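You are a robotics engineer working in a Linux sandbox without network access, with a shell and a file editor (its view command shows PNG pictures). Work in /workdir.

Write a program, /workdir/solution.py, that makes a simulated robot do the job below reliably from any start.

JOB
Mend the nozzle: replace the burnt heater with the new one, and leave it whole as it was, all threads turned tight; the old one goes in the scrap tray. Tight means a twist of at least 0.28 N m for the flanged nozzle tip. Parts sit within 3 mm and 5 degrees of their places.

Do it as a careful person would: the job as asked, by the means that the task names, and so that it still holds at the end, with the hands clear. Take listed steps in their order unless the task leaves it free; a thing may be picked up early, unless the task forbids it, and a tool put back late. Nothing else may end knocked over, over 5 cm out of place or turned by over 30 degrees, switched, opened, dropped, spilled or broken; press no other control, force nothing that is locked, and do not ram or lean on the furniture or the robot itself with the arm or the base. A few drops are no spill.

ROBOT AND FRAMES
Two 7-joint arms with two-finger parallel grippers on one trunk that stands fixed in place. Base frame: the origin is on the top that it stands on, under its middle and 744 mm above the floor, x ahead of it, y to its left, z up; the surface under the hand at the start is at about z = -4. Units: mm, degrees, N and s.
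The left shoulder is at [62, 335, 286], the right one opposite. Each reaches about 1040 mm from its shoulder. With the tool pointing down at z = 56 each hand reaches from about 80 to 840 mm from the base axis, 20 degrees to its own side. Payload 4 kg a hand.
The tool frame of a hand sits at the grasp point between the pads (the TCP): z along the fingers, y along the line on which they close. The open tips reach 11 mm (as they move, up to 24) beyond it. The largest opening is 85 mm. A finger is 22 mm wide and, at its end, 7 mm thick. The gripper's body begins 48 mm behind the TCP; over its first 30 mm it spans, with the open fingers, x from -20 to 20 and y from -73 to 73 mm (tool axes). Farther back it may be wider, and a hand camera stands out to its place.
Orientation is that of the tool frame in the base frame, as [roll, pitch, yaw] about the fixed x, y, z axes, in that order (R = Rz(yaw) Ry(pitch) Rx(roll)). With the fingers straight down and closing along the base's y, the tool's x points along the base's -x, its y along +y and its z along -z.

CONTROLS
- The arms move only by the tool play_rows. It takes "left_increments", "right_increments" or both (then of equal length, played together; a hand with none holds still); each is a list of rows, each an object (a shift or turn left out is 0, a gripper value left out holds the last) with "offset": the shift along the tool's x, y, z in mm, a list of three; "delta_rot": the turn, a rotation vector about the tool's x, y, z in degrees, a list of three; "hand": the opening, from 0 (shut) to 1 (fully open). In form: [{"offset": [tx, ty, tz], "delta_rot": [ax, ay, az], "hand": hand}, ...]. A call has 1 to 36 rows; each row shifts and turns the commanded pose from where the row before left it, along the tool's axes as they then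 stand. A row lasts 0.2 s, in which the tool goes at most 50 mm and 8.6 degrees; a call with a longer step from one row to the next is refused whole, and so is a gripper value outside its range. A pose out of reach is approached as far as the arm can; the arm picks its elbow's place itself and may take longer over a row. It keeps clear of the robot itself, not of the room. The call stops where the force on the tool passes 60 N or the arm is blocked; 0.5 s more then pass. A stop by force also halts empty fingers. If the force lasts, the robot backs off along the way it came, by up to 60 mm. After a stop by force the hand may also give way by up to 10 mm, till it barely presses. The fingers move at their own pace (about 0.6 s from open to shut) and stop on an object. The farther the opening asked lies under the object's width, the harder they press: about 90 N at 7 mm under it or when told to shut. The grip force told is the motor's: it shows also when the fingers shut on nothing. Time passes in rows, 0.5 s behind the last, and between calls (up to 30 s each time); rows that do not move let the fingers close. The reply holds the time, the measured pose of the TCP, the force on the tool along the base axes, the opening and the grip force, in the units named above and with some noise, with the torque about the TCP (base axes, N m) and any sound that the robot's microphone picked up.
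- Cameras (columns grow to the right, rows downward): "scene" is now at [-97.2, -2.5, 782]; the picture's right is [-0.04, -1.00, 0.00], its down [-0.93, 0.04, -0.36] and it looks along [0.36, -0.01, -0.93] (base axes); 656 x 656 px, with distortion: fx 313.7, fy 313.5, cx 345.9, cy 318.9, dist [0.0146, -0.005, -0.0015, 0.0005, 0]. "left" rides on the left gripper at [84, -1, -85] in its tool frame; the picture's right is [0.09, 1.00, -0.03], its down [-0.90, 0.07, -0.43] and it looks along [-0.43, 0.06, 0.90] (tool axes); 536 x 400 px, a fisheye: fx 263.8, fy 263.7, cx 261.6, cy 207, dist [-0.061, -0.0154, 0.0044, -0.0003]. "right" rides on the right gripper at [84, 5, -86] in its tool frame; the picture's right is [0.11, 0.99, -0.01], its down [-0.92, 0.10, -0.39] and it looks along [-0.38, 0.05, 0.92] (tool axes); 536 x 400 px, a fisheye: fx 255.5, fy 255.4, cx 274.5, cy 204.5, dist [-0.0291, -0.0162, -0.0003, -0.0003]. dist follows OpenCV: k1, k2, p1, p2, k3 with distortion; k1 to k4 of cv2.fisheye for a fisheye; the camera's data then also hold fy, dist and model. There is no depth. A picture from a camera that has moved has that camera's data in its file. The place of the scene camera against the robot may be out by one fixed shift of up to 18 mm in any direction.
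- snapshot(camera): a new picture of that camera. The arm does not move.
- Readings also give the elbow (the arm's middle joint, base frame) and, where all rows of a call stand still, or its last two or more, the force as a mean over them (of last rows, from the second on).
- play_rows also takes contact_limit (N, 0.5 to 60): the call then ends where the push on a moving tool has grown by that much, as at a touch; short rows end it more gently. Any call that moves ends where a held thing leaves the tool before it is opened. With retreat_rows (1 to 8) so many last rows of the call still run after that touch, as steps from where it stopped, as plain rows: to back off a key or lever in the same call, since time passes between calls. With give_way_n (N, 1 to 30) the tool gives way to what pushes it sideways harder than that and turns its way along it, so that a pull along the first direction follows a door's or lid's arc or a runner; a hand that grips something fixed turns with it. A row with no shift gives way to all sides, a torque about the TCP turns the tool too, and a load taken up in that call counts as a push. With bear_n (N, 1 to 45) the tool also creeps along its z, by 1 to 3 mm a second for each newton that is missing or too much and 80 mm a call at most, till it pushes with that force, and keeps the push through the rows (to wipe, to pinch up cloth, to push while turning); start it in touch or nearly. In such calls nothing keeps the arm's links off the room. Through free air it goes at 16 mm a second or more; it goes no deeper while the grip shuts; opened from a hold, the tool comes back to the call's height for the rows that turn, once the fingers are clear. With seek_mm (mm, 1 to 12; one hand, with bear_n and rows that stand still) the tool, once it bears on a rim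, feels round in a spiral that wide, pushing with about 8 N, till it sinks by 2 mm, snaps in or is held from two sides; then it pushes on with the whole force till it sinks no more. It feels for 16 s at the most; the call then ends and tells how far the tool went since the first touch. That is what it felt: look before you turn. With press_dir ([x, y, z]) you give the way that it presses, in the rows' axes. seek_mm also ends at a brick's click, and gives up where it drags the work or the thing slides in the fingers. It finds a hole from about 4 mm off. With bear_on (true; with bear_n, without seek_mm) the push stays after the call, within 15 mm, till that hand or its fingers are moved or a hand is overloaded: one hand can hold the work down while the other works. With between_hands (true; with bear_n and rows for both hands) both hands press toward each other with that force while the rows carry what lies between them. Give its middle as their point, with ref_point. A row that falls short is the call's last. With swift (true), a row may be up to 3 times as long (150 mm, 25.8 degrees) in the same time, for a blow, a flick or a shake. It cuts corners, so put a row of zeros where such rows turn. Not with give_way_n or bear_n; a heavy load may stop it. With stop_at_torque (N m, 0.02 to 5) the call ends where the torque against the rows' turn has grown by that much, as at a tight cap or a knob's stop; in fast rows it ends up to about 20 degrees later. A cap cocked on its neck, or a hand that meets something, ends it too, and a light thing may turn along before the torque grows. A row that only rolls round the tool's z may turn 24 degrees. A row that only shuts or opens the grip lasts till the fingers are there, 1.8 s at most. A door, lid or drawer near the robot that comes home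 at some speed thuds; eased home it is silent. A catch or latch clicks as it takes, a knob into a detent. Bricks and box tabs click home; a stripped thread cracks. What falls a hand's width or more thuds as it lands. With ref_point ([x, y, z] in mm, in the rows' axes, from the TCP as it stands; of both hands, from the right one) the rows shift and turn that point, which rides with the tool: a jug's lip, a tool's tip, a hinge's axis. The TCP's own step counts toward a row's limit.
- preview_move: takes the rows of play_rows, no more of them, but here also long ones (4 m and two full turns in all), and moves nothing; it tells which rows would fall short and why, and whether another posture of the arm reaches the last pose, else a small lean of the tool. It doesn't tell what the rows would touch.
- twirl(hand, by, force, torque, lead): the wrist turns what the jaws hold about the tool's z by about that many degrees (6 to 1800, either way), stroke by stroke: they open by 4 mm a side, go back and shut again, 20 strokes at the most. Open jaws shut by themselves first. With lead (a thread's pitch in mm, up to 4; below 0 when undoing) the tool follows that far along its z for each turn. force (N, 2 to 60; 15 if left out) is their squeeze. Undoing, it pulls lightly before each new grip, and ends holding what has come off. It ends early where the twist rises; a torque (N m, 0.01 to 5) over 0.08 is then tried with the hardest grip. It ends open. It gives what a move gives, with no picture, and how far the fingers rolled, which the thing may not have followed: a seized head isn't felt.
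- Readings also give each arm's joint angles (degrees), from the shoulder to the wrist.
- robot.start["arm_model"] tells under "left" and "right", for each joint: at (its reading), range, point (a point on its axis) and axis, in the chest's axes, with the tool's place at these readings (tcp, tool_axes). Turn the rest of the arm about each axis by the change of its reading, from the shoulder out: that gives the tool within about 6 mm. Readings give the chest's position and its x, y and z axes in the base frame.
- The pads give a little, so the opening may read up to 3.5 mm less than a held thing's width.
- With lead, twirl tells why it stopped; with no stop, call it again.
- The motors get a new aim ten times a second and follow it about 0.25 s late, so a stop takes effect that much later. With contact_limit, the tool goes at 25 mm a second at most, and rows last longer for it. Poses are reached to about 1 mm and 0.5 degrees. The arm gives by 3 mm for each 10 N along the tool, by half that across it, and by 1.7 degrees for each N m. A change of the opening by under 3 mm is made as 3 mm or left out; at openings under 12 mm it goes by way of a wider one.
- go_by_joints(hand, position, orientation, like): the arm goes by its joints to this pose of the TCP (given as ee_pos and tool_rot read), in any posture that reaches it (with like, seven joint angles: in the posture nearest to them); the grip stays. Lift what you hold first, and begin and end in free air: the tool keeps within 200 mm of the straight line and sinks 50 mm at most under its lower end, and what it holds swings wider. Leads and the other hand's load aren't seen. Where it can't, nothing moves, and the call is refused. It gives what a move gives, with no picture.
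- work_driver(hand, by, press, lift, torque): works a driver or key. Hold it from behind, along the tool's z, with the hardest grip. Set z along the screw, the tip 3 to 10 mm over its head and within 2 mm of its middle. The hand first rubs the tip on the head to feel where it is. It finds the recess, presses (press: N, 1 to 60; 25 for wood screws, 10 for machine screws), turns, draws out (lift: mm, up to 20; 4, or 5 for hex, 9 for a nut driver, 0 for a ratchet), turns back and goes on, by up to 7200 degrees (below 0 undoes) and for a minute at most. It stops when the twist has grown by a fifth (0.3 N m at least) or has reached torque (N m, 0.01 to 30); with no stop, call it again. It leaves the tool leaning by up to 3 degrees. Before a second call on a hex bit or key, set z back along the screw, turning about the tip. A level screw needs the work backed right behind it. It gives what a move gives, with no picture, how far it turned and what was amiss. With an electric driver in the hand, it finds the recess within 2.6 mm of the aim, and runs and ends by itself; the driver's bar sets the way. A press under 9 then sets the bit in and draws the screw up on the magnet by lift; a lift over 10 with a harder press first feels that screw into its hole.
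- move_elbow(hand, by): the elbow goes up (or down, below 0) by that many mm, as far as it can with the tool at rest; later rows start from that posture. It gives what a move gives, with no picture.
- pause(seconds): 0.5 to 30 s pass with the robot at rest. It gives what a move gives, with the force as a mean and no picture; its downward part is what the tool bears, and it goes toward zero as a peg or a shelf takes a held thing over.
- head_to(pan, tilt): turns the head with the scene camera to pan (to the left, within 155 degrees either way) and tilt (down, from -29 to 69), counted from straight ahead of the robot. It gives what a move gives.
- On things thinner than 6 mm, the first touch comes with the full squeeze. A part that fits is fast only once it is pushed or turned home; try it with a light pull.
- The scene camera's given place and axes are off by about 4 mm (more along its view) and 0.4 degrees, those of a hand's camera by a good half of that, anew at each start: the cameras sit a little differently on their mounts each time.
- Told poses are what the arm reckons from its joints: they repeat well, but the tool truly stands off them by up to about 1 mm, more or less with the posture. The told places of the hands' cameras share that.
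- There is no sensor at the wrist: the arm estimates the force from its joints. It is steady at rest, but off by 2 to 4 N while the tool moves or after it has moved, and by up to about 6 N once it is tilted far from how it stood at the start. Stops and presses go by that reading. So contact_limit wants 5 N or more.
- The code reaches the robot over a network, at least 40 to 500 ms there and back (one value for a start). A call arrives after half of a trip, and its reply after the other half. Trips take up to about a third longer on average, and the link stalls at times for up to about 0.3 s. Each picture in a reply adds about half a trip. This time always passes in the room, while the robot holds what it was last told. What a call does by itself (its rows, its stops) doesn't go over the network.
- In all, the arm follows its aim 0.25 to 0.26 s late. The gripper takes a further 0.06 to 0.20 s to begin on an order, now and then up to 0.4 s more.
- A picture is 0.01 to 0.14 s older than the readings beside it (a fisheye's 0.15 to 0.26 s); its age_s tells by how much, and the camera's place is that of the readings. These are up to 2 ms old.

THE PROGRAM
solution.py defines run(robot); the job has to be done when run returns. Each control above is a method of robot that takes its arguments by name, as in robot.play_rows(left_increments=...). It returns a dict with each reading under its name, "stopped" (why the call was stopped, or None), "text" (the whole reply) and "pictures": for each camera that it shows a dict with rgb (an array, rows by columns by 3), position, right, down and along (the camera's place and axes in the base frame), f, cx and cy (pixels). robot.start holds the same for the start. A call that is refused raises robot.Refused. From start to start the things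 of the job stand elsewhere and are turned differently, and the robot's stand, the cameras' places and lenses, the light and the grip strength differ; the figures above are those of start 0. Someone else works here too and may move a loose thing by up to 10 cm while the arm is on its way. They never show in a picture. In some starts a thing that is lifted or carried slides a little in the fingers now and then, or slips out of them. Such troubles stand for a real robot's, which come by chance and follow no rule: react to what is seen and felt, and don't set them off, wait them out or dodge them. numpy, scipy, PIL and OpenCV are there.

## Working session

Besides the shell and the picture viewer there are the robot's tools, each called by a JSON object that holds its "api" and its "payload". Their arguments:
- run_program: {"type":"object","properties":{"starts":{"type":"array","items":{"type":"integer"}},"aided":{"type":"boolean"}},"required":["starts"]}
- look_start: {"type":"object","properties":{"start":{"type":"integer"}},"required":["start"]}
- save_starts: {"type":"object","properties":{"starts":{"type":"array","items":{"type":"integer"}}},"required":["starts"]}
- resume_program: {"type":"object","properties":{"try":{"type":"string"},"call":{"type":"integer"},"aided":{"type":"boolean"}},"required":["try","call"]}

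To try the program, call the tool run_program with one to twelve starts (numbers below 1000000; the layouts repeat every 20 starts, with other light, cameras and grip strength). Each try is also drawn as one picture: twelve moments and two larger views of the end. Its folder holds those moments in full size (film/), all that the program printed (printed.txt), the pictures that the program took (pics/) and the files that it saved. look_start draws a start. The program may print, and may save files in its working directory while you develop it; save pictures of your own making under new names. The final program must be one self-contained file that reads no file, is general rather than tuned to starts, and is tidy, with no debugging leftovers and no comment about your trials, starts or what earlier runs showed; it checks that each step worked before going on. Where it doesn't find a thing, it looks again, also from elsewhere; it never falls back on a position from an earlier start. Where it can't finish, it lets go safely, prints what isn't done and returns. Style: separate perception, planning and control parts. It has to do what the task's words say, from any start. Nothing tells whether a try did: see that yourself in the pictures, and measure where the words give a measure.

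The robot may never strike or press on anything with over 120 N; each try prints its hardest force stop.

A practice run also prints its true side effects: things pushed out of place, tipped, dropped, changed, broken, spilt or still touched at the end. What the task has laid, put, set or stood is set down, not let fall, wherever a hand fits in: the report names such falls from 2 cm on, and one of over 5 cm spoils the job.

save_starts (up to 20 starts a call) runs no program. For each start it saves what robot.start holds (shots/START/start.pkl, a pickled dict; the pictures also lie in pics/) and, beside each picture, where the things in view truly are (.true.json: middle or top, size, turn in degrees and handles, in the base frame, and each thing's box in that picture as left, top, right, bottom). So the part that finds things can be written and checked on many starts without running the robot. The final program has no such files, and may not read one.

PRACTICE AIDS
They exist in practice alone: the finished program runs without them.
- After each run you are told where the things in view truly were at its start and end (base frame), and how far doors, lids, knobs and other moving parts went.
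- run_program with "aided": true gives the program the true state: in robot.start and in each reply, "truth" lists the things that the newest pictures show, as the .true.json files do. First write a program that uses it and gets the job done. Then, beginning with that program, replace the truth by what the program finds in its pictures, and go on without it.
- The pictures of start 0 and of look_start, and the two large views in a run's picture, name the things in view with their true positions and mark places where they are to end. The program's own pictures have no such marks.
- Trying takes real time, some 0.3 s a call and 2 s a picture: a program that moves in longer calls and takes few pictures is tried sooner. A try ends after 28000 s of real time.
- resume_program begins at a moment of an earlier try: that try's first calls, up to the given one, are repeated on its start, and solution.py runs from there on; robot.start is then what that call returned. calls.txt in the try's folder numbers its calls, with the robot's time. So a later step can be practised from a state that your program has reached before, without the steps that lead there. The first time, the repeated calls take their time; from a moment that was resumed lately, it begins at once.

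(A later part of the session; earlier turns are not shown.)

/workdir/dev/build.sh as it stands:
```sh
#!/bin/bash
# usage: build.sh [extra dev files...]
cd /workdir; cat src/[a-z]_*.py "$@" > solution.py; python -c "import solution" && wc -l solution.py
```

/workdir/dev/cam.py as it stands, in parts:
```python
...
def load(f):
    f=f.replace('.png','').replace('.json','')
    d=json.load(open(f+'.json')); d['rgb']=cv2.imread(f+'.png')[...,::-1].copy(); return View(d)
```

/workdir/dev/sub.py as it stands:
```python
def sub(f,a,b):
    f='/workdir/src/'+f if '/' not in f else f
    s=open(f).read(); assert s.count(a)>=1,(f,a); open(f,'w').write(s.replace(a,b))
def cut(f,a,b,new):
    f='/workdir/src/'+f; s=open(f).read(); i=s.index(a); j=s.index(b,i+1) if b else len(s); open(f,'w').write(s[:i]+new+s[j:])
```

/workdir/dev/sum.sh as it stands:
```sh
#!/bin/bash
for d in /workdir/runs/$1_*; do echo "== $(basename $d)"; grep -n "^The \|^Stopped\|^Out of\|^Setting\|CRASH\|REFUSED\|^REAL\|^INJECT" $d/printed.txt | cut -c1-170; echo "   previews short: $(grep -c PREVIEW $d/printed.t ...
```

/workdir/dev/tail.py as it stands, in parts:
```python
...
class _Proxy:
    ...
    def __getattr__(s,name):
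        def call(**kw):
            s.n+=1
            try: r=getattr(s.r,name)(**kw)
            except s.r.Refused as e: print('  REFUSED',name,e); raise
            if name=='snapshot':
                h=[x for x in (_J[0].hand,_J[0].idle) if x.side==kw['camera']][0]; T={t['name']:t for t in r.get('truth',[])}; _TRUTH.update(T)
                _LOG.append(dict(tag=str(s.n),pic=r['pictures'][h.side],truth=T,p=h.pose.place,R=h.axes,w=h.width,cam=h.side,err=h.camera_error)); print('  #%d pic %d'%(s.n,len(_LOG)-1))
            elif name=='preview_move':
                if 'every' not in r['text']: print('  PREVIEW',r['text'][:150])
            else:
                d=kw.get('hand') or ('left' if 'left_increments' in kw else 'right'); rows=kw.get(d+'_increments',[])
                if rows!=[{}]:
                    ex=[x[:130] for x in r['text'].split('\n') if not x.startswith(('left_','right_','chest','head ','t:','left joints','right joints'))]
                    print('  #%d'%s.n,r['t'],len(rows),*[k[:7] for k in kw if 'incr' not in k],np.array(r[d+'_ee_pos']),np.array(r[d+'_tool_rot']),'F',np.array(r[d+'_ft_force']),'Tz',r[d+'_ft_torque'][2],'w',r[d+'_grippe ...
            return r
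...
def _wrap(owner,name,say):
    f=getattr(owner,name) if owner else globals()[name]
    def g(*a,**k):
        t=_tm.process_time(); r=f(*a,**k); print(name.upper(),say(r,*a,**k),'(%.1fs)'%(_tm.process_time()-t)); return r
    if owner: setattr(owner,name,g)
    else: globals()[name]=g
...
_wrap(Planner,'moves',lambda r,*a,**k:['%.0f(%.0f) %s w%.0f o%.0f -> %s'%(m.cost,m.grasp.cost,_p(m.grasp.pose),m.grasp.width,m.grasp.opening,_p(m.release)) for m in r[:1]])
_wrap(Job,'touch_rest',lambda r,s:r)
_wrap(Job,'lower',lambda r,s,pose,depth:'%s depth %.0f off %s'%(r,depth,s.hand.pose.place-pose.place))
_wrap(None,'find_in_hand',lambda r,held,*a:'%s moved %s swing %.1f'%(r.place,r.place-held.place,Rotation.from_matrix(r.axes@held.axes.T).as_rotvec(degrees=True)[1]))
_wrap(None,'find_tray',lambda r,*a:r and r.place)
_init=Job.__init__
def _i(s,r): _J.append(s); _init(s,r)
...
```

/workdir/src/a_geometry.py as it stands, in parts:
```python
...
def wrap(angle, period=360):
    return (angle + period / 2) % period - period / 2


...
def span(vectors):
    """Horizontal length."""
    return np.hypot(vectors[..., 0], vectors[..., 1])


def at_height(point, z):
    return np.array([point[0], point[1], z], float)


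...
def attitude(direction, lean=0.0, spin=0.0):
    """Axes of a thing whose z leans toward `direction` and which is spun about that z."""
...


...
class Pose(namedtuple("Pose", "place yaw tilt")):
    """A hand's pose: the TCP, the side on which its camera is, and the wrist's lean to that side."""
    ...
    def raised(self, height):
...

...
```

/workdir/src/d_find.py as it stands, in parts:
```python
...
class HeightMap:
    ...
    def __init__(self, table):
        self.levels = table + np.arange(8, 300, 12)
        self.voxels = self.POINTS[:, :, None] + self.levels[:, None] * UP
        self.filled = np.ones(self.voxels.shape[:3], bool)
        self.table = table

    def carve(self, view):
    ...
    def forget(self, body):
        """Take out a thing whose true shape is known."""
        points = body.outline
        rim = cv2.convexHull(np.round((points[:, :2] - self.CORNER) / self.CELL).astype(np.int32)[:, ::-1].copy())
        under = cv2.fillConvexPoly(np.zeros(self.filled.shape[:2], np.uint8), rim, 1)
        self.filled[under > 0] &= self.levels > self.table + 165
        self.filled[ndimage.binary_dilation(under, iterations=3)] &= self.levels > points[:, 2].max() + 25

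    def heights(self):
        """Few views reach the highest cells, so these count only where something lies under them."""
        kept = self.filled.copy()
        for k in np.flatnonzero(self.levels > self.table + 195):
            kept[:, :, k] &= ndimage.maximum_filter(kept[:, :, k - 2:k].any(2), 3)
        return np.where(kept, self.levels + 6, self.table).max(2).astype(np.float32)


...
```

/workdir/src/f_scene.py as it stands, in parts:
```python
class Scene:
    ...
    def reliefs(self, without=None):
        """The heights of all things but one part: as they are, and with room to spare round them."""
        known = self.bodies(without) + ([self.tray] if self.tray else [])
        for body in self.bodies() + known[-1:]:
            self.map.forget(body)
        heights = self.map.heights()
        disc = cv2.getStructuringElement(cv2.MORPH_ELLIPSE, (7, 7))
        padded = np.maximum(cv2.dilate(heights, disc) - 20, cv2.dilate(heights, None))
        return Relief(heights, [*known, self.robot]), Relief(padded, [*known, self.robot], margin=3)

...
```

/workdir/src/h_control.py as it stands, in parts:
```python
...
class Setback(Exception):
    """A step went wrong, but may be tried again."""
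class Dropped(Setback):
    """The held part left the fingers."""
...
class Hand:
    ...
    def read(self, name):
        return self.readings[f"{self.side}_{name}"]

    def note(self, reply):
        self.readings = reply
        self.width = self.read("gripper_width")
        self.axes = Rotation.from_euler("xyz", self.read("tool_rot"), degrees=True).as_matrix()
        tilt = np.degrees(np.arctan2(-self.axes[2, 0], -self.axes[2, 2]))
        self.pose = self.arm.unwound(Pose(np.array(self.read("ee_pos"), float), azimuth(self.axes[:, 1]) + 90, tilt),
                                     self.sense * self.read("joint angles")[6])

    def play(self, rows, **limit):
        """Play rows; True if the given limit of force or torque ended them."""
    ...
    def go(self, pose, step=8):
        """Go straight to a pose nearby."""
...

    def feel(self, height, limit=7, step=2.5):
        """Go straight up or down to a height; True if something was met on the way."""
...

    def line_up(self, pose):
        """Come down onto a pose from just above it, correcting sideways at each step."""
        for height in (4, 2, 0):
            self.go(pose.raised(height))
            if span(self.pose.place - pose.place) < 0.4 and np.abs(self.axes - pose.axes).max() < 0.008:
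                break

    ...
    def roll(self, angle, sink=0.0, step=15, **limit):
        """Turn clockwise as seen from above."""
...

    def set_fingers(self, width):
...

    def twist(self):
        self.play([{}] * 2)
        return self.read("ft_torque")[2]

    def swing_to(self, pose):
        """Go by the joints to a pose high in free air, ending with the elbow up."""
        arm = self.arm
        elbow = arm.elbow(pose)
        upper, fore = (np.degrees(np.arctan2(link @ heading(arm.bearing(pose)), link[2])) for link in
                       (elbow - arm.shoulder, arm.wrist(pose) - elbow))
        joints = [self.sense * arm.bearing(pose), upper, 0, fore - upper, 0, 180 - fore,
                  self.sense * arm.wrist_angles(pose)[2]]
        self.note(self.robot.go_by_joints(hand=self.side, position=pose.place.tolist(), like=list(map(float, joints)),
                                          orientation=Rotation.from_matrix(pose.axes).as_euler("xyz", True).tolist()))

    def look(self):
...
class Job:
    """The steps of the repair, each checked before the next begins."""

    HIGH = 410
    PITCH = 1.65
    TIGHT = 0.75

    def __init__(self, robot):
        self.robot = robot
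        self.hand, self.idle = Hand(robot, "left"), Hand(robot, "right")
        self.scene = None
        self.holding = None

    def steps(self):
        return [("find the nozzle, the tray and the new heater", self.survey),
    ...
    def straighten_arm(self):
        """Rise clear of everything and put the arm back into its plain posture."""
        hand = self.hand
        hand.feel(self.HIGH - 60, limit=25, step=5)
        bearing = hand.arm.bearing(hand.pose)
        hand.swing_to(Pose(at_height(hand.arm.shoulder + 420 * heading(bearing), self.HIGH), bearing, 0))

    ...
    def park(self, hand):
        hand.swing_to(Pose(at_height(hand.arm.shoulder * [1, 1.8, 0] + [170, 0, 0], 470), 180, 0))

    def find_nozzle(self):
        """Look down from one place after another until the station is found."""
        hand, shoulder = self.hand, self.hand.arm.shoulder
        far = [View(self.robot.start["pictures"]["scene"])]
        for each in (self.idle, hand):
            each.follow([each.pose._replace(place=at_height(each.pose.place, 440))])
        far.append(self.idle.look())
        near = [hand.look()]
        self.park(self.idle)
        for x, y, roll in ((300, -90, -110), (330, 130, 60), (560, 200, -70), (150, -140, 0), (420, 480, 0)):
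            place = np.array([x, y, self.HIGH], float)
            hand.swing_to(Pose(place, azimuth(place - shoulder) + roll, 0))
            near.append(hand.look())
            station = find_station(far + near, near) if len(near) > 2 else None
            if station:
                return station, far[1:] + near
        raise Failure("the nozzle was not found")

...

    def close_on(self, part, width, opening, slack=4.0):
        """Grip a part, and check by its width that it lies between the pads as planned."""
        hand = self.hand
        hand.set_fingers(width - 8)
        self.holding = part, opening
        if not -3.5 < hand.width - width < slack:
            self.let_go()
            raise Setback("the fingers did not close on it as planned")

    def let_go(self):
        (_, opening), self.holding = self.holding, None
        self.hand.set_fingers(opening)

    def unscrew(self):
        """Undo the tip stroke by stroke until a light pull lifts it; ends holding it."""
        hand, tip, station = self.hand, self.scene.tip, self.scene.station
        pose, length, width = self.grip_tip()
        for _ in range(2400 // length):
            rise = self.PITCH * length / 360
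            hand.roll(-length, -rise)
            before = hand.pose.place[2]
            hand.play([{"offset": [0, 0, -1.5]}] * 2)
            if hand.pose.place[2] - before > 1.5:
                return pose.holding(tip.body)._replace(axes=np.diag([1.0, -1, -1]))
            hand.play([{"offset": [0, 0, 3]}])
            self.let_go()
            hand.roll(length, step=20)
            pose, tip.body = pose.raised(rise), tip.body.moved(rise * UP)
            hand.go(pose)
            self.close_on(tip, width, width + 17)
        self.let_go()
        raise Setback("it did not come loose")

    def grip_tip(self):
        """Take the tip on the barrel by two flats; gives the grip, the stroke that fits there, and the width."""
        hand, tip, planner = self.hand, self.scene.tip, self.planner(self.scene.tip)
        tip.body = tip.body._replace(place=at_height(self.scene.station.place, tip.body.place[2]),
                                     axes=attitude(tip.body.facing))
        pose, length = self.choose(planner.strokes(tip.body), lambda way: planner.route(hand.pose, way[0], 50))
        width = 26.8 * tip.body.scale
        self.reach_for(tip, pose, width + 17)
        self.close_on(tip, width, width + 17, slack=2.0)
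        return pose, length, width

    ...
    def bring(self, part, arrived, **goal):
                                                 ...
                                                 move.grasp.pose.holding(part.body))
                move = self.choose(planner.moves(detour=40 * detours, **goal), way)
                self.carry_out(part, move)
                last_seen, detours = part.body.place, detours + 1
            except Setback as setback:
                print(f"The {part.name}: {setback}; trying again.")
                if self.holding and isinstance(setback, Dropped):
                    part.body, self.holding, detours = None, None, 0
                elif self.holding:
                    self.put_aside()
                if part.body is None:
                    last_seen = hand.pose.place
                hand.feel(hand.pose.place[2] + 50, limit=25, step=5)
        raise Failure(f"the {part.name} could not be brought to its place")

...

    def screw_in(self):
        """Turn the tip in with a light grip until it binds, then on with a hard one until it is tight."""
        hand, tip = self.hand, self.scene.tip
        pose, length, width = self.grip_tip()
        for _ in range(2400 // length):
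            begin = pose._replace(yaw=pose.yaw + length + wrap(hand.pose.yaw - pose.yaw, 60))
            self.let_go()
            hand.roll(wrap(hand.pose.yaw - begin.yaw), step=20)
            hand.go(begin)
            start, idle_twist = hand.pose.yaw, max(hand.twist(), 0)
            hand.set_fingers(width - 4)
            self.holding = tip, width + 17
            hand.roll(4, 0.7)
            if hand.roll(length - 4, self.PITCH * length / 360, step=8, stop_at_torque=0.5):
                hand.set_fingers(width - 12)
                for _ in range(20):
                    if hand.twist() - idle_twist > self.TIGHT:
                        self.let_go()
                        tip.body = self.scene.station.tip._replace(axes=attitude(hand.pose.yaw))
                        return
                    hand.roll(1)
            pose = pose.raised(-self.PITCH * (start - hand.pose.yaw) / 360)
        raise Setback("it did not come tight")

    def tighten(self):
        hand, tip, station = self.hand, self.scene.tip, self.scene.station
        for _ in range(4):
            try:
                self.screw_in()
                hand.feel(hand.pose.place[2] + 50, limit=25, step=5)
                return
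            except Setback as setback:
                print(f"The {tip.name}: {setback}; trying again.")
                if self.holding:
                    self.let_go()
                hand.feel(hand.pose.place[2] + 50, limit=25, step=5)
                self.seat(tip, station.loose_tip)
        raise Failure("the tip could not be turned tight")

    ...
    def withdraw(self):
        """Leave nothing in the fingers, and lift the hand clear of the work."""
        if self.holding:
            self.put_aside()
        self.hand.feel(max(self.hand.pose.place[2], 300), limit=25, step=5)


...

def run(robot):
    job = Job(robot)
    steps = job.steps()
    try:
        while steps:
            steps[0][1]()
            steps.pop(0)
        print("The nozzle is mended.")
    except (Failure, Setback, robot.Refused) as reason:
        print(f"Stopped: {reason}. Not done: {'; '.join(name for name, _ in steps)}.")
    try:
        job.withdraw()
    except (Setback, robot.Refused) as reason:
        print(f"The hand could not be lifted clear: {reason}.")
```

View /workdir/v/a.png

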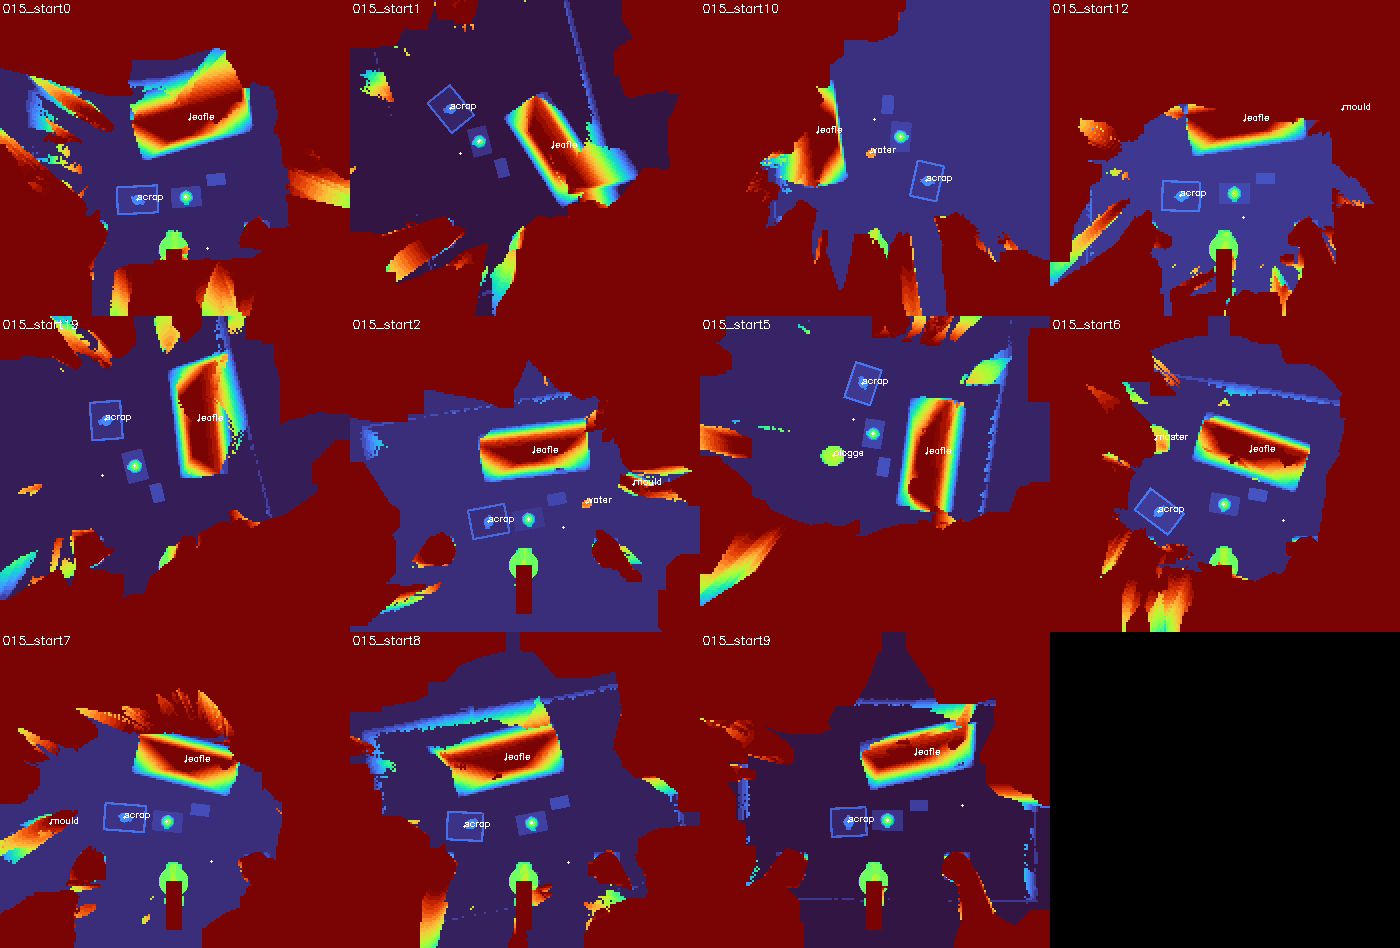

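```bash
cd /workdir; sed -n '1,270p' runs/015_start2/printed.txt | grep -v "^  #" | grep -v "FIND_\|FITTED" | cut -c1-210
```

```text
TOUCH_REST -5.537575599245969 (0.1s)
CONFIRM nozzle tip 0.60 [185.9 -19.3  99.7] lean 0 dir -149 face 172.4 TRUE [186.0, -19.0, 101.0] face -8 tilt 0 (0.3s)
SEARCH new heater ['0.51 [ 152.4 -158.1   13.7] lean 0 dir 41 face -94.8', '0.25 [ 347.5 -419.8   13.3] lean 89 dir -116 face -24.9', '0.24 [-8.  59.  13.4] lean 85 dir 92 face 1.6'] TRUE [152.0, -161.0, 14.0] 
CONFIRM new heater 0.61 [ 151.9 -158.7   13.7] lean 0 dir 87 face -94.9 TRUE [152.0, -161.0, 14.0] face -95 tilt 0 (0.3s)
CONFIRM nozzle tip 0.53 [186.  -19.3  99.5] lean 0 dir -84 face 172.4 TRUE [186.0, -19.0, 101.0] face -8 tilt 0 (0.2s)
MOVES ['1(0) [186.  -19.3 118.5] y292 t0 w27 o44 -> [ 266.8 -131.9   39. ] y-48 t-0'] (0.0s)
LOWER True depth 9 off [-0.5 -0.5 -0.7] (0.0s)
CONFIRM nozzle tip 0.53 [ 266.9 -131.9   19.9] lean 0 dir 147 face -48.8 TRUE [267.0, -132.0, 22.0] face 73 tilt 0 (0.3s)
CONFIRM retaining collar 0.66 [185.9 -19.4  83. ] lean 0 dir -80 face -176.7 TRUE [186.0, -19.0, 83.0] face -170 tilt 0 (0.1s)
MOVES ['354(8) [185.7 -16.4 102.4] y-87 t-10 w43 o60 -> [ 113.3 -147.9   19.7] y-27 t-10'] (0.6s)
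LOWER True depth 0 off [ 0.9 -0.6 -7. ] (0.0s)
CONFIRM retaining collar 0.76 [ 116.3 -149.7    0.2] lean 0 dir 116 face -119.9 TRUE [116.0, -150.0, 0.0] face -110 tilt 0 (0.1s)
CONFIRM burnt heater 0.49 [186.1 -19.5  57.2] lean 0 dir 178 face -170.4 TRUE [184.0, -20.0, 57.0] face -170 tilt 0 (0.3s)
SEARCH burnt heater ['0.42 [186.3 -19.5  57.3] lean 0 dir -110 face -173.7', '0.29 [33.5 -9.6 10.9] lean 85 dir -96 face 170.7', '0.13 [174.3 -36.2  23.6] lean 0 dir 6 face 177.3'] TRUE [184.0, -20.0, 57.0] fac
MOVES ['9(6) [187.3 -19.2  70.1] y10 t10 w38 o55 -> [178.1 140.2  30.6] y-10 t10'] (0.9s)
LOWER True depth 0 off [ 0.1 -0.2  0. ] (0.0s)
CONFIRM burnt heater 0.65 [176.8 140.4  17.5] lean 0 dir -161 face 170.5 TRUE [174.0, 141.0, 17.0] face 171 tilt 0 (0.4s)
CONFIRM new heater 0.23 [ 154.  -160.    13.6] lean 0 dir -39 face -99.1 TRUE [158.0, -165.0, 14.0] face -95 tilt 0 (0.4s)
SEARCH new heater ['0.60 [ 158.2 -162.4   13.6] lean 0 dir 89 face -95.2', '0.16 [  94.3 -300.1   13.3] lean 88 dir -91 face 178.2', '0.06 [ 287.6 -202.    11.6] lean 86 dir 13 face -79.8'] TRUE [158.0, -165.0,
MOVES ['38(37) [ 158.2 -162.4   26.5] y55 t0 w38 o55 -> [186.  -19.3  70.3] y-20 t-0'] (0.6s)
LOWER True depth 50 off [-1.   0.1 -0.5] (0.0s)
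CONFIRM new heater 0.51 [185.1 -19.5  56.9] lean 0 dir 164 face -170.9 TRUE [183.0, -20.0, 57.0] face -171 tilt 0 (0.4s)
SEARCH new heater ['0.39 [185.5 -19.4  57. ] lean 0 dir 155 face -162.7', '0.21 [186.6 -13.   24.1] lean 90 dir 86 face -3.7', '0.20 [158.7 -12.9  12.5] lean 87 dir 2 face -86.7'] TRUE [183.0, -20.0, 57.0] face
CONFIRM retaining collar 0.72 [ 118.2 -151.8    0.3] lean 0 dir -77 face -123.9 TRUE [118.0, -152.0, 0.0] face -111 tilt 0 (0.1s)
```

```bash
cd /workdir/dev && python - <<'E'
from sub import *
sub('d_find.py','''    def heights(self):''','''    def heights(self, table):''')
sub('d_find.py','''        self.filled = np.ones(self.voxels.shape[:3], bool)
        self.table = table
''','''        self.filled = np.ones(self.voxels.shape[:3], bool)
''')
sub('d_find.py','self.levels > self.table + 165','self.levels > self.levels[0] + 157')
sub('d_find.py','self.levels > self.table + 195','self.levels > self.levels[0] + 187')
sub('d_find.py','self.levels + 6, self.table)','self.levels + 6, table)')
sub('f_scene.py','self.map.heights()','self.map.heights(self.station.table)')

cut('h_control.py','    def screw_in','    def tighten','''    def pull_tight(self, idle):
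        """Turn on in small steps with the hardest grip until the twist is ample or the pads begin to slide.

        Ends open, and gives the twist that the tip bore.
        """
        hand = self.hand
        hand.set_fingers(hand.width - 12)
        flats = hand.width
        for _ in range(14):
            hand.roll(1.2)
            if hand.twist - idle > self.AMPLE_TWIST or hand.width > flats + 0.9:
                break
        loaded = (hand.twist + hand.steady_twist()) / 2
        self.let_go()
        return loaded - hand.steady_twist()

    def screw_in(self):
        """Turn the tip in stroke by stroke with a light grip until it binds, then pull it tight."""
        hand, tip, seat = self.hand, self.scene.tip, self.scene.station.tip
        pose, length, width = self.grip_tip()
        lowest = pose.place[2] - (tip.body.place[2] - seat.place[2]) - 1.5
        for _ in range(2000 // length):
            begin = pose._replace(yaw=pose.yaw + length + wrap(hand.pose.yaw - pose.yaw, 60))
            self.let_go()
            hand.roll(wrap(hand.pose.yaw - begin.yaw), step=20)
            hand.go(begin)
            idle = hand.steady_twist()
            self.close_on(tip, width, width + 17, slack=2.0, squeeze=4.5)
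            hand.roll(4, 0.7)
            binds = (hand.twist - idle > 0.25
                     or hand.roll(length - 4, self.PITCH * length / 360, step=5, stop_at_torque=0.25))
            if binds and self.pull_tight(idle) > self.TIGHT_TWIST:
                tip.body = seat._replace(axes=attitude(hand.pose.yaw))
                return
            sunk = self.PITCH * ((begin.yaw - hand.pose.yaw) % 360) / 360
            pose = pose.raised(max(-sunk, lowest - pose.place[2]))
        raise Setback("it did not come tight")

''')
sub('h_control.py','    TIGHT = 0.75\n','    TIGHT_TWIST, AMPLE_TWIST = 0.38, 0.85\n')
sub('h_control.py','''    def twist(self):
        self.play([{}] * 2)
        return self.read("ft_torque")[2]
''','''    def steady_twist(self):
        self.play([{}] * 2)
        return self.twist
''')
sub('h_control.py','''        self.width = self.read("gripper_width")
''','''        self.width, self.twist = self.read("gripper_width"), self.read("ft_torque")[2]
''')
sub('h_control.py','slack=4.0):','slack, squeeze=8):')
sub('h_control.py','hand.set_fingers(width - 8)','hand.set_fingers(width - squeeze)')
sub('h_control.py','''        (_, opening), self.holding = self.holding, None
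        self.hand.set_fingers(opening)
''','''        if self.holding:
            (_, opening), self.holding = self.holding, None
            self.hand.set_fingers(opening)
''')
sub('h_control.py','''                if self.holding:
                    self.let_go()
''','''                self.let_go()
''')
sub('h_control.py','''            each.follow([each.pose._replace(place=at_height(each.pose.place, 440))])''','''            each.rise(440 - each.pose.place[2])''')
sub('h_control.py','''    def line_up(self''','''    def rise(self, height):
        """Go straight up, as far as the arm can; True if something held the hand back."""
        return self.feel(self.pose.place[2] + max(height, 0), limit=25, step=5)

    def line_up(self''')
import re
f='/workdir/src/h_control.py'; s=open(f).read()
s=re.sub(r'hand\.feel\(hand\.pose\.place\[2\] \+ (\w+), limit=\d+, step=5\)',r'hand.rise(\1)',s)
s=s.replace('hand.feel(self.HIGH - 60, limit=25, step=5)','hand.rise(self.HIGH - 60 - hand.pose.place[2])')
s=s.replace('self.hand.feel(max(self.hand.pose.place[2], 300), limit=25, step=5)','self.hand.rise(300 - self.hand.pose.place[2])')
open(f,'w').write(s)
sub('h_control.py','''        self.note(self.robot.go_by_joints(hand=self.side, position=pose.place.tolist(), like=list(map(float, joints)),
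                                          orientation=Rotation.from_matrix(pose.axes).as_euler("xyz", True).tolist()))
''','''        orientation = Rotation.from_matrix(pose.axes).as_euler("xyz", degrees=True)
        try:
            self.note(self.robot.go_by_joints(hand=self.side, position=pose.place.tolist(),
                                              orientation=orientation.tolist(), like=list(map(float, joints))))
        except self.robot.Refused:
            return False
        return True
''')
sub('h_control.py','ending with the elbow up."""','ending with the elbow up; False if the arm cannot."""')
sub('h_control.py','''        hand.swing_to(Pose(at_height(hand.arm.shoulder * [1, 1.8, 0] + [170, 0, 0], 470), 180, 0))
''','''        """Take a hand out of the way, high up at its own side."""
        place = at_height(hand.arm.shoulder * [1, 1.8, 0] + [170, 0, 0], 470)
        if not any(hand.swing_to(Pose(place, yaw, 0)) for yaw in (180, 90, -90, 0)):
            hand.go(hand.pose._replace(place=place), step=30)
''')
cut('h_control.py','def run(robot)',None,'''def attempt(name, step):
    """Carry out a step, and begin it again after a setback."""
    for _ in range(2):
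        try:
            return step()
        except Setback as setback:
            print(f"Could not {name}: {setback}; trying again.")
    return step()


def run(robot):
    job = Job(robot)
    steps = job.steps()
    try:
        while steps:
            attempt(*steps[0])
            steps.pop(0)
        print("The nozzle is mended.")
    except (Failure, Setback, robot.Refused) as reason:
        print(f"Stopped: {reason}. Not done: {'; '.join(name for name, _ in steps)}.")
    try:
        job.withdraw()
    except (Setback, robot.Refused) as reason:
        print(f"The hand could not be lifted clear: {reason}.")
''')
sub('/workdir/dev/tail.py',"_wrap(Job,'touch_rest',lambda r,s:r)","_wrap(Job,'touch_rest',lambda r,s:r)\n_wrap(Job,'pull_tight',lambda r,s,idle:'%.2f idle %.2f'%(r,idle))")
sub('/workdir/dev/tail.py',"'w',r[d+'_gripper_width'],","'w',r[d+'_gripper_width'],'g',round(r[d+'_grip_force']),")
sub('/workdir/dev/sum.sh','^INJECT','^INJECT\\|^PULL\\|^Could')
E
cat > inject.py <<'E'


import random as _rnd
_DROPS=[]
_co=Job.carry_out
def _carry(s,part,move):
    key=part.name+('+' if move.perch is not None and span(move.perch.place-s.scene.station.place)<5 else '')
    if key not in _DROPS: return _co(s,part,move)
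    h=s.hand; orig=h.follow
    def follow(corners,step=32):
        if s.holding and len(corners)>2 and key in _DROPS:
            _DROPS.remove(key); rows=h.rows(corners,step,7); k=_rnd.randint(1,max(1,min(30,len(rows)-3)))
            rows=rows[:k+3]; rows[k-1]['hand']=min(1,(h.width+10)/85)
            try: h.play(rows)
            finally: print('INJECT drop',key,h.pose.place)
            raise Dropped('injected')
        return orig(corners,step)
    h.follow=follow
    try: return _co(s,part,move)
    finally: del h.follow
Job.carry_out=_carry
_run2=run
def run(robot):
    _rnd.seed(str(robot.start['left_ee_pos']))
    _DROPS.extend(_rnd.choice([['new heater+','nozzle tip+'],['new heater+','new heater+','burnt heater'],['nozzle tip','new heater+'],['burnt heater','nozzle tip+','retaining collar']]))
    _run2(robot)
E
cd .. && grep -n "limit=2\|limit=30" src/h_control.py; dev/build.sh dev/tail.py dev/inject.py
```

```text
88:        return self.feel(self.pose.place[2] + max(height, 0), limit=25, step=5)
1765 solution.py
```

{"api": "run_program", "payload": {"starts": [2,3,6,7,13,14,15,16,17,18,21,25], "aided": true}}

```text
start 2: the program ran to its end; ended at 229 s after 124 calls; force stops 0; side effects: the hand isn't clear of noz collar; noz tip was turned back after it was tightened; picture: runs/016_start2/film.png
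truly, at the start (base frame, mm): new heater middle [152.0, -161.0, 14.0], turned -5.0 degrees; retaining collar middle [186.0, -19.0, 83.0], turned -80.0 degrees; flanged nozzle tip middle [186.0, -19.0, 101.0], turned 82.0 degrees; burnt heater middle [183.0, -20.0, 57.0], turned -80.0 degrees; scrap tray top [176.0, 140.0, -2.0], turned -79.0 degrees; leaflet middle [452.0, -41.0, 125.0], turned -83.0 degrees; water bottle middle [256.0, -288.0, 95.0], turned -44.0 degrees; masterbatch jar middle [399.0, 325.0, 67.0], turned 96.0 degrees; oil can middle [628.0, -430.0, 87.0], turned -2.0 degrees; scrap tray middle [176.0, 140.0, 8.0], turned -79.0 degrees
truly, at the end (base frame, mm): new heater middle [152.0, -161.0, 14.0], turned -5.0 degrees; retaining collar middle [186.0, -19.0, 83.0], turned -80.0 degrees; flanged nozzle tip middle [186.0, -19.0, 102.0], turned -158.0 degrees; burnt heater middle [183.0, -20.0, 57.0], turned -80.0 degrees; scrap tray top [176.0, 140.0, -2.0], turned -79.0 degrees; scrap tray middle [176.0, 140.0, 8.0], turned -79.0 degrees; leaflet middle [452.0, -41.0, 125.0], turned -83.0 degrees; water bottle middle [256.0, -288.0, 95.0], turned -44.0 degrees; masterbatch jar middle [399.0, 325.0, 67.0], turned 96.0 degrees

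start 3: the program ran to its end; ended at 232 s after 140 calls; force stops 0; side effects: the hand isn't clear of noz tip; noz tip was turned back after it was tightened; picture: runs/016_start3/film.png
truly, at the start (base frame, mm): new heater middle [216.0, -213.0, 14.0], turned 168.0 degrees; retaining collar middle [233.0, -94.0, 85.0], turned -82.0 degrees; flanged nozzle tip middle [233.0, -94.0, 103.0], turned -82.0 degrees; burnt heater middle [230.0, -94.0, 58.0], turned -82.0 degrees; scrap tray top [189.0, 70.0, -3.0], turned -78.0 degrees; steel flask middle [442.0, -479.0, 114.0], turned -153.0 degrees; leaflet middle [513.0, -38.0, 134.0], turned -97.0 degrees; masterbatch jar middle [290.0, -357.0, 66.0], turned 137.0 degrees
truly, at the end (base frame, mm): new heater middle [144.0, -229.0, 14.0], turned 171.0 degrees; retaining collar middle [233.0, -94.0, 85.0], turned -82.0 degrees; flanged nozzle tip middle [233.0, -94.0, 104.0], turned 38.0 degrees; burnt heater middle [230.0, -94.0, 58.0], turned -82.0 degrees; scrap tray top [189.0, 70.0, -3.0], turned -78.0 degrees; scrap tray middle [189.0, 70.0, 8.0], turned -78.0 degrees; masterbatch jar middle [290.0, -357.0, 66.0], turned 137.0 degrees; leaflet middle [513.0, -38.0, 134.0], turned -97.0 degrees; steel flask middle [442.0, -479.0, 114.0], turned -153.0 degrees

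start 6: the program ran to its end; ended at 239 s after 125 calls; force stops 0; side effects: the hand isn't clear of noz collar; noz tip was turned back after it was tightened; picture: runs/016_start6/film.png
truly, at the start (base frame, mm): new heater middle [179.0, -239.0, 18.0], turned 178.0 degrees; retaining collar middle [246.0, -2.0, 85.0], turned -100.0 degrees; flanged nozzle tip middle [246.0, -2.0, 103.0], turned 7.0 degrees; burnt heater middle [244.0, -2.0, 60.0], turned -100.0 degrees; scrap tray top [217.0, 259.0, 3.0], turned -127.0 degrees; leaflet middle [454.0, -108.0, 133.0], turned -108.0 degrees; mould cleaner spray middle [549.0, -495.0, 134.0], turned 4.0 degrees; scrap tray middle [217.0, 259.0, 15.0], turned -127.0 degrees
truly, at the end (base frame, mm): new heater middle [179.0, -239.0, 18.0], turned 178.0 degrees; retaining collar middle [246.0, -2.0, 85.0], turned -100.0 degrees; flanged nozzle tip middle [246.0, -2.0, 104.0], turned 127.0 degrees; burnt heater middle [244.0, -2.0, 60.0], turned -100.0 degrees; scrap tray top [217.0, 259.0, 3.0], turned -127.0 degrees; leaflet middle [454.0, -108.0, 133.0], turned -108.0 degrees; scrap tray middle [217.0, 259.0, 15.0], turned -127.0 degrees

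start 7: the program ran to its end; ended at 202 s after 125 calls; force stops 0; side effects: the hand isn't clear of noz tip; noz tip was turned back after it was tightened; picture: runs/016_start7/film.png
truly, at the start (base frame, mm): new heater middle [81.0, -154.0, 17.0], turned -129.0 degrees; retaining collar middle [241.0, 26.0, 86.0], turned -96.0 degrees; flanged nozzle tip middle [241.0, 26.0, 104.0], turned -96.0 degrees; burnt heater middle [238.0, 26.0, 60.0], turned -96.0 degrees; scrap tray top [256.0, 197.0, 1.0], turned -94.0 degrees; leaflet middle [480.0, -47.0, 121.0], turned -104.0 degrees; steel flask middle [325.0, -391.0, 118.0], turned -151.0 degrees; scrap tray middle [256.0, 197.0, 12.0], turned -94.0 degrees; water bottle middle [558.0, -378.0, 98.0], turned -78.0 degrees
truly, at the end (base frame, mm): new heater middle [81.0, -154.0, 17.0], turned -129.0 degrees; retaining collar middle [241.0, 26.0, 86.0], turned -96.0 degrees; flanged nozzle tip middle [241.0, 26.0, 104.0], turned 24.0 degrees; burnt heater middle [238.0, 26.0, 60.0], turned -96.0 degrees; scrap tray top [256.0, 197.0, 1.0], turned -94.0 degrees; scrap tray middle [256.0, 197.0, 12.0], turned -94.0 degrees; leaflet middle [480.0, -47.0, 121.0], turned -104.0 degrees; steel flask middle [325.0, -391.0, 118.0], turned -151.0 degrees

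start 13: the program ran to its end; ended at 194 s after 126 calls; force stops 0; side effects: the hand isn't clear of noz tip; noz tip was turned back after it was tightened; picture: runs/016_start13/film.png
truly, at the start (base frame, mm): new heater middle [81.0, -134.0, 11.0], turned 80.0 degrees; retaining collar middle [237.0, -138.0, 76.0], turned -90.0 degrees; flanged nozzle tip middle [237.0, -138.0, 93.0], turned -90.0 degrees; burnt heater middle [235.0, -138.0, 52.0], turned -90.0 degrees; scrap tray top [199.0, 49.0, -4.0], turned -75.0 degrees; leaflet middle [485.0, -181.0, 122.0], turned -95.0 degrees; clogged filter cartridge middle [662.0, -483.0, 57.0], turned -41.0 degrees
truly, at the end (base frame, mm): new heater middle [81.0, -134.0, 11.0], turned 80.0 degrees; retaining collar middle [237.0, -138.0, 76.0], turned -90.0 degrees; flanged nozzle tip middle [237.0, -138.0, 94.0], turned 31.0 degrees; burnt heater middle [235.0, -138.0, 52.0], turned -90.0 degrees; scrap tray top [199.0, 49.0, -4.0], turned -75.0 degrees; scrap tray middle [199.0, 49.0, 7.0], turned -75.0 degrees; leaflet middle [485.0, -181.0, 122.0], turned -95.0 degrees

start 14: the program ran to its end; ended at 237 s after 125 calls; force stops 0; side effects: the hand isn't clear of noz tip; noz tip was turned back after it was tightened; picture: runs/016_start14/film.png
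truly, at the start (base frame, mm): new heater middle [72.0, -223.0, 9.0], turned -23.0 degrees; retaining collar middle [224.0, -84.0, 76.0], turned -97.0 degrees; flanged nozzle tip middle [224.0, -84.0, 95.0], turned -67.0 degrees; burnt heater middle [222.0, -84.0, 51.0], turned -97.0 degrees; scrap tray top [259.0, 180.0, -6.0], turned -87.0 degrees; leaflet middle [532.0, -132.0, 113.0], turned -92.0 degrees; scrap tray middle [259.0, 180.0, 5.0], turned -87.0 degrees
truly, at the end (base frame, mm): new heater middle [72.0, -223.0, 9.0], turned -23.0 degrees; retaining collar middle [224.0, -84.0, 76.0], turned -97.0 degrees; flanged nozzle tip middle [224.0, -84.0, 95.0], turned 53.0 degrees; burnt heater middle [222.0, -84.0, 51.0], turned -97.0 degrees; scrap tray top [259.0, 180.0, -6.0], turned -87.0 degrees; scrap tray middle [259.0, 180.0, 5.0], turned -87.0 degrees; leaflet middle [532.0, -132.0, 113.0], turned -92.0 degrees

start 15: the program ran to its end; ended at 208 s after 125 calls; force stops 0; side effects: the hand isn't clear of noz tip; noz tip was turned back after it was tightened; picture: runs/016_start15/film.png
truly, at the start (base frame, mm): new heater middle [211.0, -289.0, 16.0], turned -47.0 degrees; retaining collar middle [247.0, -38.0, 92.0], turned -79.0 degrees; flanged nozzle tip middle [247.0, -38.0, 113.0], turned -131.0 degrees; burnt heater middle [245.0, -39.0, 64.0], turned -79.0 degrees; scrap tray top [253.0, 168.0, -1.0], turned -87.0 degrees; leaflet middle [467.0, 72.0, 128.0], turned -80.0 degrees; scrap tray middle [253.0, 168.0, 9.0], turned -87.0 degrees
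truly, at the end (base frame, mm): new heater middle [211.0, -289.0, 16.0], turned -47.0 degrees; retaining collar middle [247.0, -38.0, 92.0], turned -79.0 degrees; flanged nozzle tip middle [247.0, -38.0, 114.0], turned -10.0 degrees; burnt heater middle [245.0, -39.0, 64.0], turned -79.0 degrees; scrap tray top [253.0, 168.0, -1.0], turned -87.0 degrees; scrap tray middle [253.0, 168.0, 9.0], turned -87.0 degrees; leaflet middle [467.0, 72.0, 128.0], turned -80.0 degrees

start 16: the program ran to its end; ended at 215 s after 123 calls; force stops 0; side effects: the hand isn't clear of noz tip; noz tip was turned back after it was tightened; picture: runs/016_start16/film.png
truly, at the start (base frame, mm): new heater middle [137.0, -145.0, 14.0], turned -72.0 degrees; retaining collar middle [246.0, 25.0, 90.0], turned -88.0 degrees; flanged nozzle tip middle [246.0, 25.0, 111.0], turned -141.0 degrees; burnt heater middle [243.0, 25.0, 62.0], turned -88.0 degrees; scrap tray top [277.0, 184.0, -3.0], turned -148.0 degrees; leaflet middle [547.0, -59.0, 126.0], turned -105.0 degrees; masterbatch jar middle [273.0, 446.0, 66.0], turned 67.0 degrees; scrap tray middle [277.0, 184.0, 9.0], turned -148.0 degrees
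truly, at the end (base frame, mm): new heater middle [137.0, -145.0, 14.0], turned -72.0 degrees; retaining collar middle [246.0, 25.0, 90.0], turned -88.0 degrees; flanged nozzle tip middle [246.0, 25.0, 111.0], turned -21.0 degrees; burnt heater middle [243.0, 25.0, 62.0], turned -88.0 degrees; scrap tray top [277.0, 184.0, -3.0], turned -148.0 degrees; scrap tray middle [277.0, 184.0, 9.0], turned -148.0 degrees; leaflet middle [547.0, -59.0, 126.0], turned -105.0 degrees; masterbatch jar middle [273.0, 446.0, 66.0], turned 67.0 degrees

start 17: the program ran to its end; ended at 215 s after 123 calls; force stops 0; side effects: the hand isn't clear of noz tip; noz tip was turned back after it was tightened; picture: runs/016_start17/film.png
truly, at the start (base frame, mm): new heater middle [350.0, -46.0, 15.0], turned 7.0 degrees; retaining collar middle [249.0, -38.0, 84.0], turned -95.0 degrees; flanged nozzle tip middle [249.0, -38.0, 101.0], turned -95.0 degrees; burnt heater middle [247.0, -38.0, 58.0], turned -95.0 degrees; scrap tray top [174.0, 115.0, 0.0], turned -80.0 degrees; leaflet middle [560.0, -29.0, 133.0], turned -86.0 degrees; scrap tray middle [174.0, 115.0, 11.0], turned -80.0 degrees
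truly, at the end (base frame, mm): new heater middle [350.0, -46.0, 15.0], turned 7.0 degrees; retaining collar middle [249.0, -38.0, 84.0], turned -95.0 degrees; flanged nozzle tip middle [249.0, -38.0, 102.0], turned 25.0 degrees; burnt heater middle [247.0, -38.0, 58.0], turned -95.0 degrees; scrap tray top [174.0, 115.0, 0.0], turned -80.0 degrees; scrap tray middle [174.0, 115.0, 11.0], turned -80.0 degrees; leaflet middle [560.0, -29.0, 133.0], turned -86.0 degrees; clogged filter cartridge middle [485.0, -401.0, 61.0], turned 158.0 degrees

start 18: the program ran to its end; ended at 233 s after 126 calls; force stops 0; side effects: the hand isn't clear of noz tip; noz tip was turned back after it was tightened; picture: runs/016_start18/film.png
truly, at the start (base frame, mm): new heater middle [355.0, -222.0, 13.0], turned -56.0 degrees; retaining collar middle [211.0, -66.0, 80.0], turned -91.0 degrees; flanged nozzle tip middle [211.0, -66.0, 98.0], turned -26.0 degrees; burnt heater middle [208.0, -66.0, 55.0], turned -91.0 degrees; scrap tray top [218.0, 140.0, -2.0], turned -90.0 degrees; mould cleaner spray middle [528.0, -364.0, 129.0], turned 172.0 degrees; leaflet middle [498.0, 52.0, 129.0], turned -84.0 degrees; oil can middle [306.0, -493.0, 87.0], turned 113.0 degrees
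truly, at the end (base frame, mm): new heater middle [355.0, -222.0, 13.0], turned -56.0 degrees; retaining collar middle [211.0, -66.0, 80.0], turned -91.0 degrees; flanged nozzle tip middle [211.0, -66.0, 99.0], turned 94.0 degrees; burnt heater middle [208.0, -66.0, 55.0], turned -91.0 degrees; scrap tray top [218.0, 140.0, -2.0], turned -90.0 degrees; scrap tray middle [218.0, 140.0, 10.0], turned -90.0 degrees; leaflet middle [498.0, 52.0, 129.0], turned -84.0 degrees; oil can middle [306.0, -493.0, 87.0], turned 113.0 degrees; mould cleaner spray middle [528.0, -364.0, 129.0], turned 172.0 degrees

start 21: the program ran to its end; ended at 208 s after 124 calls; force stops 0; side effects: the hand isn't clear of noz collar; noz tip was turned back after it was tightened; picture: runs/016_start21/film.png
truly, at the start (base frame, mm): new heater middle [385.0, 252.0, 10.0], turned -53.0 degrees; retaining collar middle [434.0, 177.0, 77.0], turned -165.0 degrees; flanged nozzle tip middle [434.0, 177.0, 95.0], turned 50.0 degrees; burnt heater middle [433.0, 179.0, 52.0], turned -165.0 degrees; scrap tray top [563.0, 293.0, -4.0], turned -141.0 degrees; leaflet middle [406.0, -115.0, 123.0], turned -147.0 degrees; scrap tray middle [563.0, 293.0, 8.0], turned -141.0 degrees
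truly, at the end (base frame, mm): new heater middle [385.0, 252.0, 10.0], turned -53.0 degrees; retaining collar middle [434.0, 177.0, 77.0], turned -165.0 degrees; flanged nozzle tip middle [434.0, 177.0, 95.0], turned 170.0 degrees; burnt heater middle [433.0, 179.0, 52.0], turned -165.0 degrees; scrap tray top [563.0, 293.0, -4.0], turned -141.0 degrees; scrap tray middle [563.0, 293.0, 8.0], turned -141.0 degrees; leaflet middle [406.0, -115.0, 123.0], turned -147.0 degrees

start 25: the program ran to its end; ended at 233 s after 125 calls; force stops 0; side effects: the hand isn't clear of noz collar; noz tip was turned back after it was tightened; picture: runs/016_start25/film.png
truly, at the start (base frame, mm): new heater middle [582.0, 79.0, 18.0], turned -117.0 degrees; retaining collar middle [528.0, 1.0, 84.0], turned 171.0 degrees; flanged nozzle tip middle [528.0, 1.0, 101.0], turned 171.0 degrees; burnt heater middle [528.0, 3.0, 59.0], turned 171.0 degrees; scrap tray top [729.0, 43.0, 3.0], turned 162.0 degrees; leaflet middle [447.0, -214.0, 135.0], turned 172.0 degrees
truly, at the end (base frame, mm): new heater middle [582.0, 79.0, 18.0], turned -117.0 degrees; retaining collar middle [528.0, 1.0, 84.0], turned 171.0 degrees; flanged nozzle tip middle [528.0, 1.0, 101.0], turned -69.0 degrees; burnt heater middle [528.0, 3.0, 59.0], turned 171.0 degrees; scrap tray top [729.0, 43.0, 3.0], turned 162.0 degrees; leaflet middle [447.0, -214.0, 135.0], turned 172.0 degrees; scrap tray middle [729.0, 43.0, 14.0], turned 162.0 degrees
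```

```bash
cd /workdir && grep -A30 CRASH runs/016_start3/printed.txt | grep -v '^$' | tail -6; grep "new heater" runs/016_start3/printed.txt | cut -c1-200; python -m pyflakes --version; python -m pylint --version; python - <<'E'
import pickle
L=pickle.load(open('runs/016_start3/log.pkl','rb'))
for i,e in enumerate(L): print(i,e['tag'],e['p'].round(),e['truth'].get('new heater',{}).get('centre')) if i>14 else 0
E
```

```text
    held = self.unscrew()
  File "solution.py", line 1434, in unscrew
    self.close_on(tip, width, width + 17)
    ~~~~~~~~~~~~~^^^^^^^^^^^^^^^^^^^^^^^^
TypeError: Job.close_on() missing 1 required positional argument: 'slack'
REAL 242 CPU 32
SEARCH new heater ['0.70 [ 215.2 -218.    14.2] lean 7 dir 80 face 78.1', '0.32 [ -9.9 -29.5  14.5] lean 89 dir 88 face -2.7', '0.14 [434.5  -9.1  14.8] lean 90 dir 14 face 103.7'] TRUE [216.0, -213.0
CONFIRM new heater 0.00 [ 214.3 -217.9   14. ] lean 5 dir 75 face 75.6 TRUE [144.0, -229.0, 14.0] face 81 tilt 0 (0.3s)
SEARCH new heater ['0.70 [ 144.2 -231.2   14. ] lean 0 dir 42 face 81.2', '0.29 [ 291.3 -332.6   11.6] lean 90 dir -9 face -98.8', '0.21 [  90.3 -299.8   12.4] lean 85 dir -88 face 179.0'] TRUE [144.0
CONFIRM new heater 0.66 [ 143.9 -231.3   13.9] lean 0 dir 95 face 80.9 TRUE [144.0, -229.0, 14.0] face 81 tilt 0 (0.3s)
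15 62 [ 251. -124.  165.] [216.0, -213.0, 14.0]
16 66 [ 252. -124.  215.] [216.0, -213.0, 14.0]
17 70 [ 220. -111.  158.] [216.0, -213.0, 14.0]
18 75 [ 286. -124.  157.] [216.0, -213.0, 14.0]
19 79 [257. -90. 158.] [216.0, -213.0, 14.0]
20 90 [ 215. -217.  113.] [144.0, -229.0, 14.0]
21 94 [ 215. -217.  165.] [144.0, -229.0, 14.0]
22 98 [ 221. -184.  108.] [144.0, -229.0, 14.0]
23 102 [ 144. -231.  114.] [144.0, -229.0, 14.0]
24 107 [ 128. -202.  108.] [144.0, -229.0, 14.0]
25 111 [ 170. -209.  108.] [144.0, -229.0, 14.0]
26 115 [232. -94. 202.] [144.0, -229.0, 14.0]
27 119 [232. -94. 202.] [144.0, -229.0, 14.0]
28 123 [ 250. -124.  195.] [144.0, -229.0, 14.0]
29 128 [233. -94. 170.] [144.0, -229.0, 14.0]
python3.13: No module named pyflakes
python3.13: No module named pylint
```

```bash
cd /workdir/dev && python - <<'E'
from sub import *
sub('h_control.py','slack, squeeze=8):','slack=2.0, squeeze=8):')
sub('h_control.py','''            hand.go(pose)
            self.close_on(tip, width, width + 17)''','''            hand.go(pose)
            self.close_on(tip, width, width + 17, slack=3)''')
sub('h_control.py',', slack=2.0)',')')
sub('h_control.py',', slack=2.0, squeeze=4.5',', squeeze=4.5')
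sub('h_control.py','''    except (Failure, Setback, robot.Refused) as reason:
        print(f"Stopped''','''    except Exception as reason:
        print(f"Stopped''')
sub('/workdir/dev/tail.py',"_init=Job.__init__","""_att=attempt
def attempt(*a):
    try: return _att(*a)
    except (Failure,Setback): raise
    except Exception: print('CRASH',_tb.format_exc()); raise
_init=Job.__init__""")
E
cd .. && dev/build.sh dev/tail.py dev/inject.py
```

```text
1770 solution.py
```

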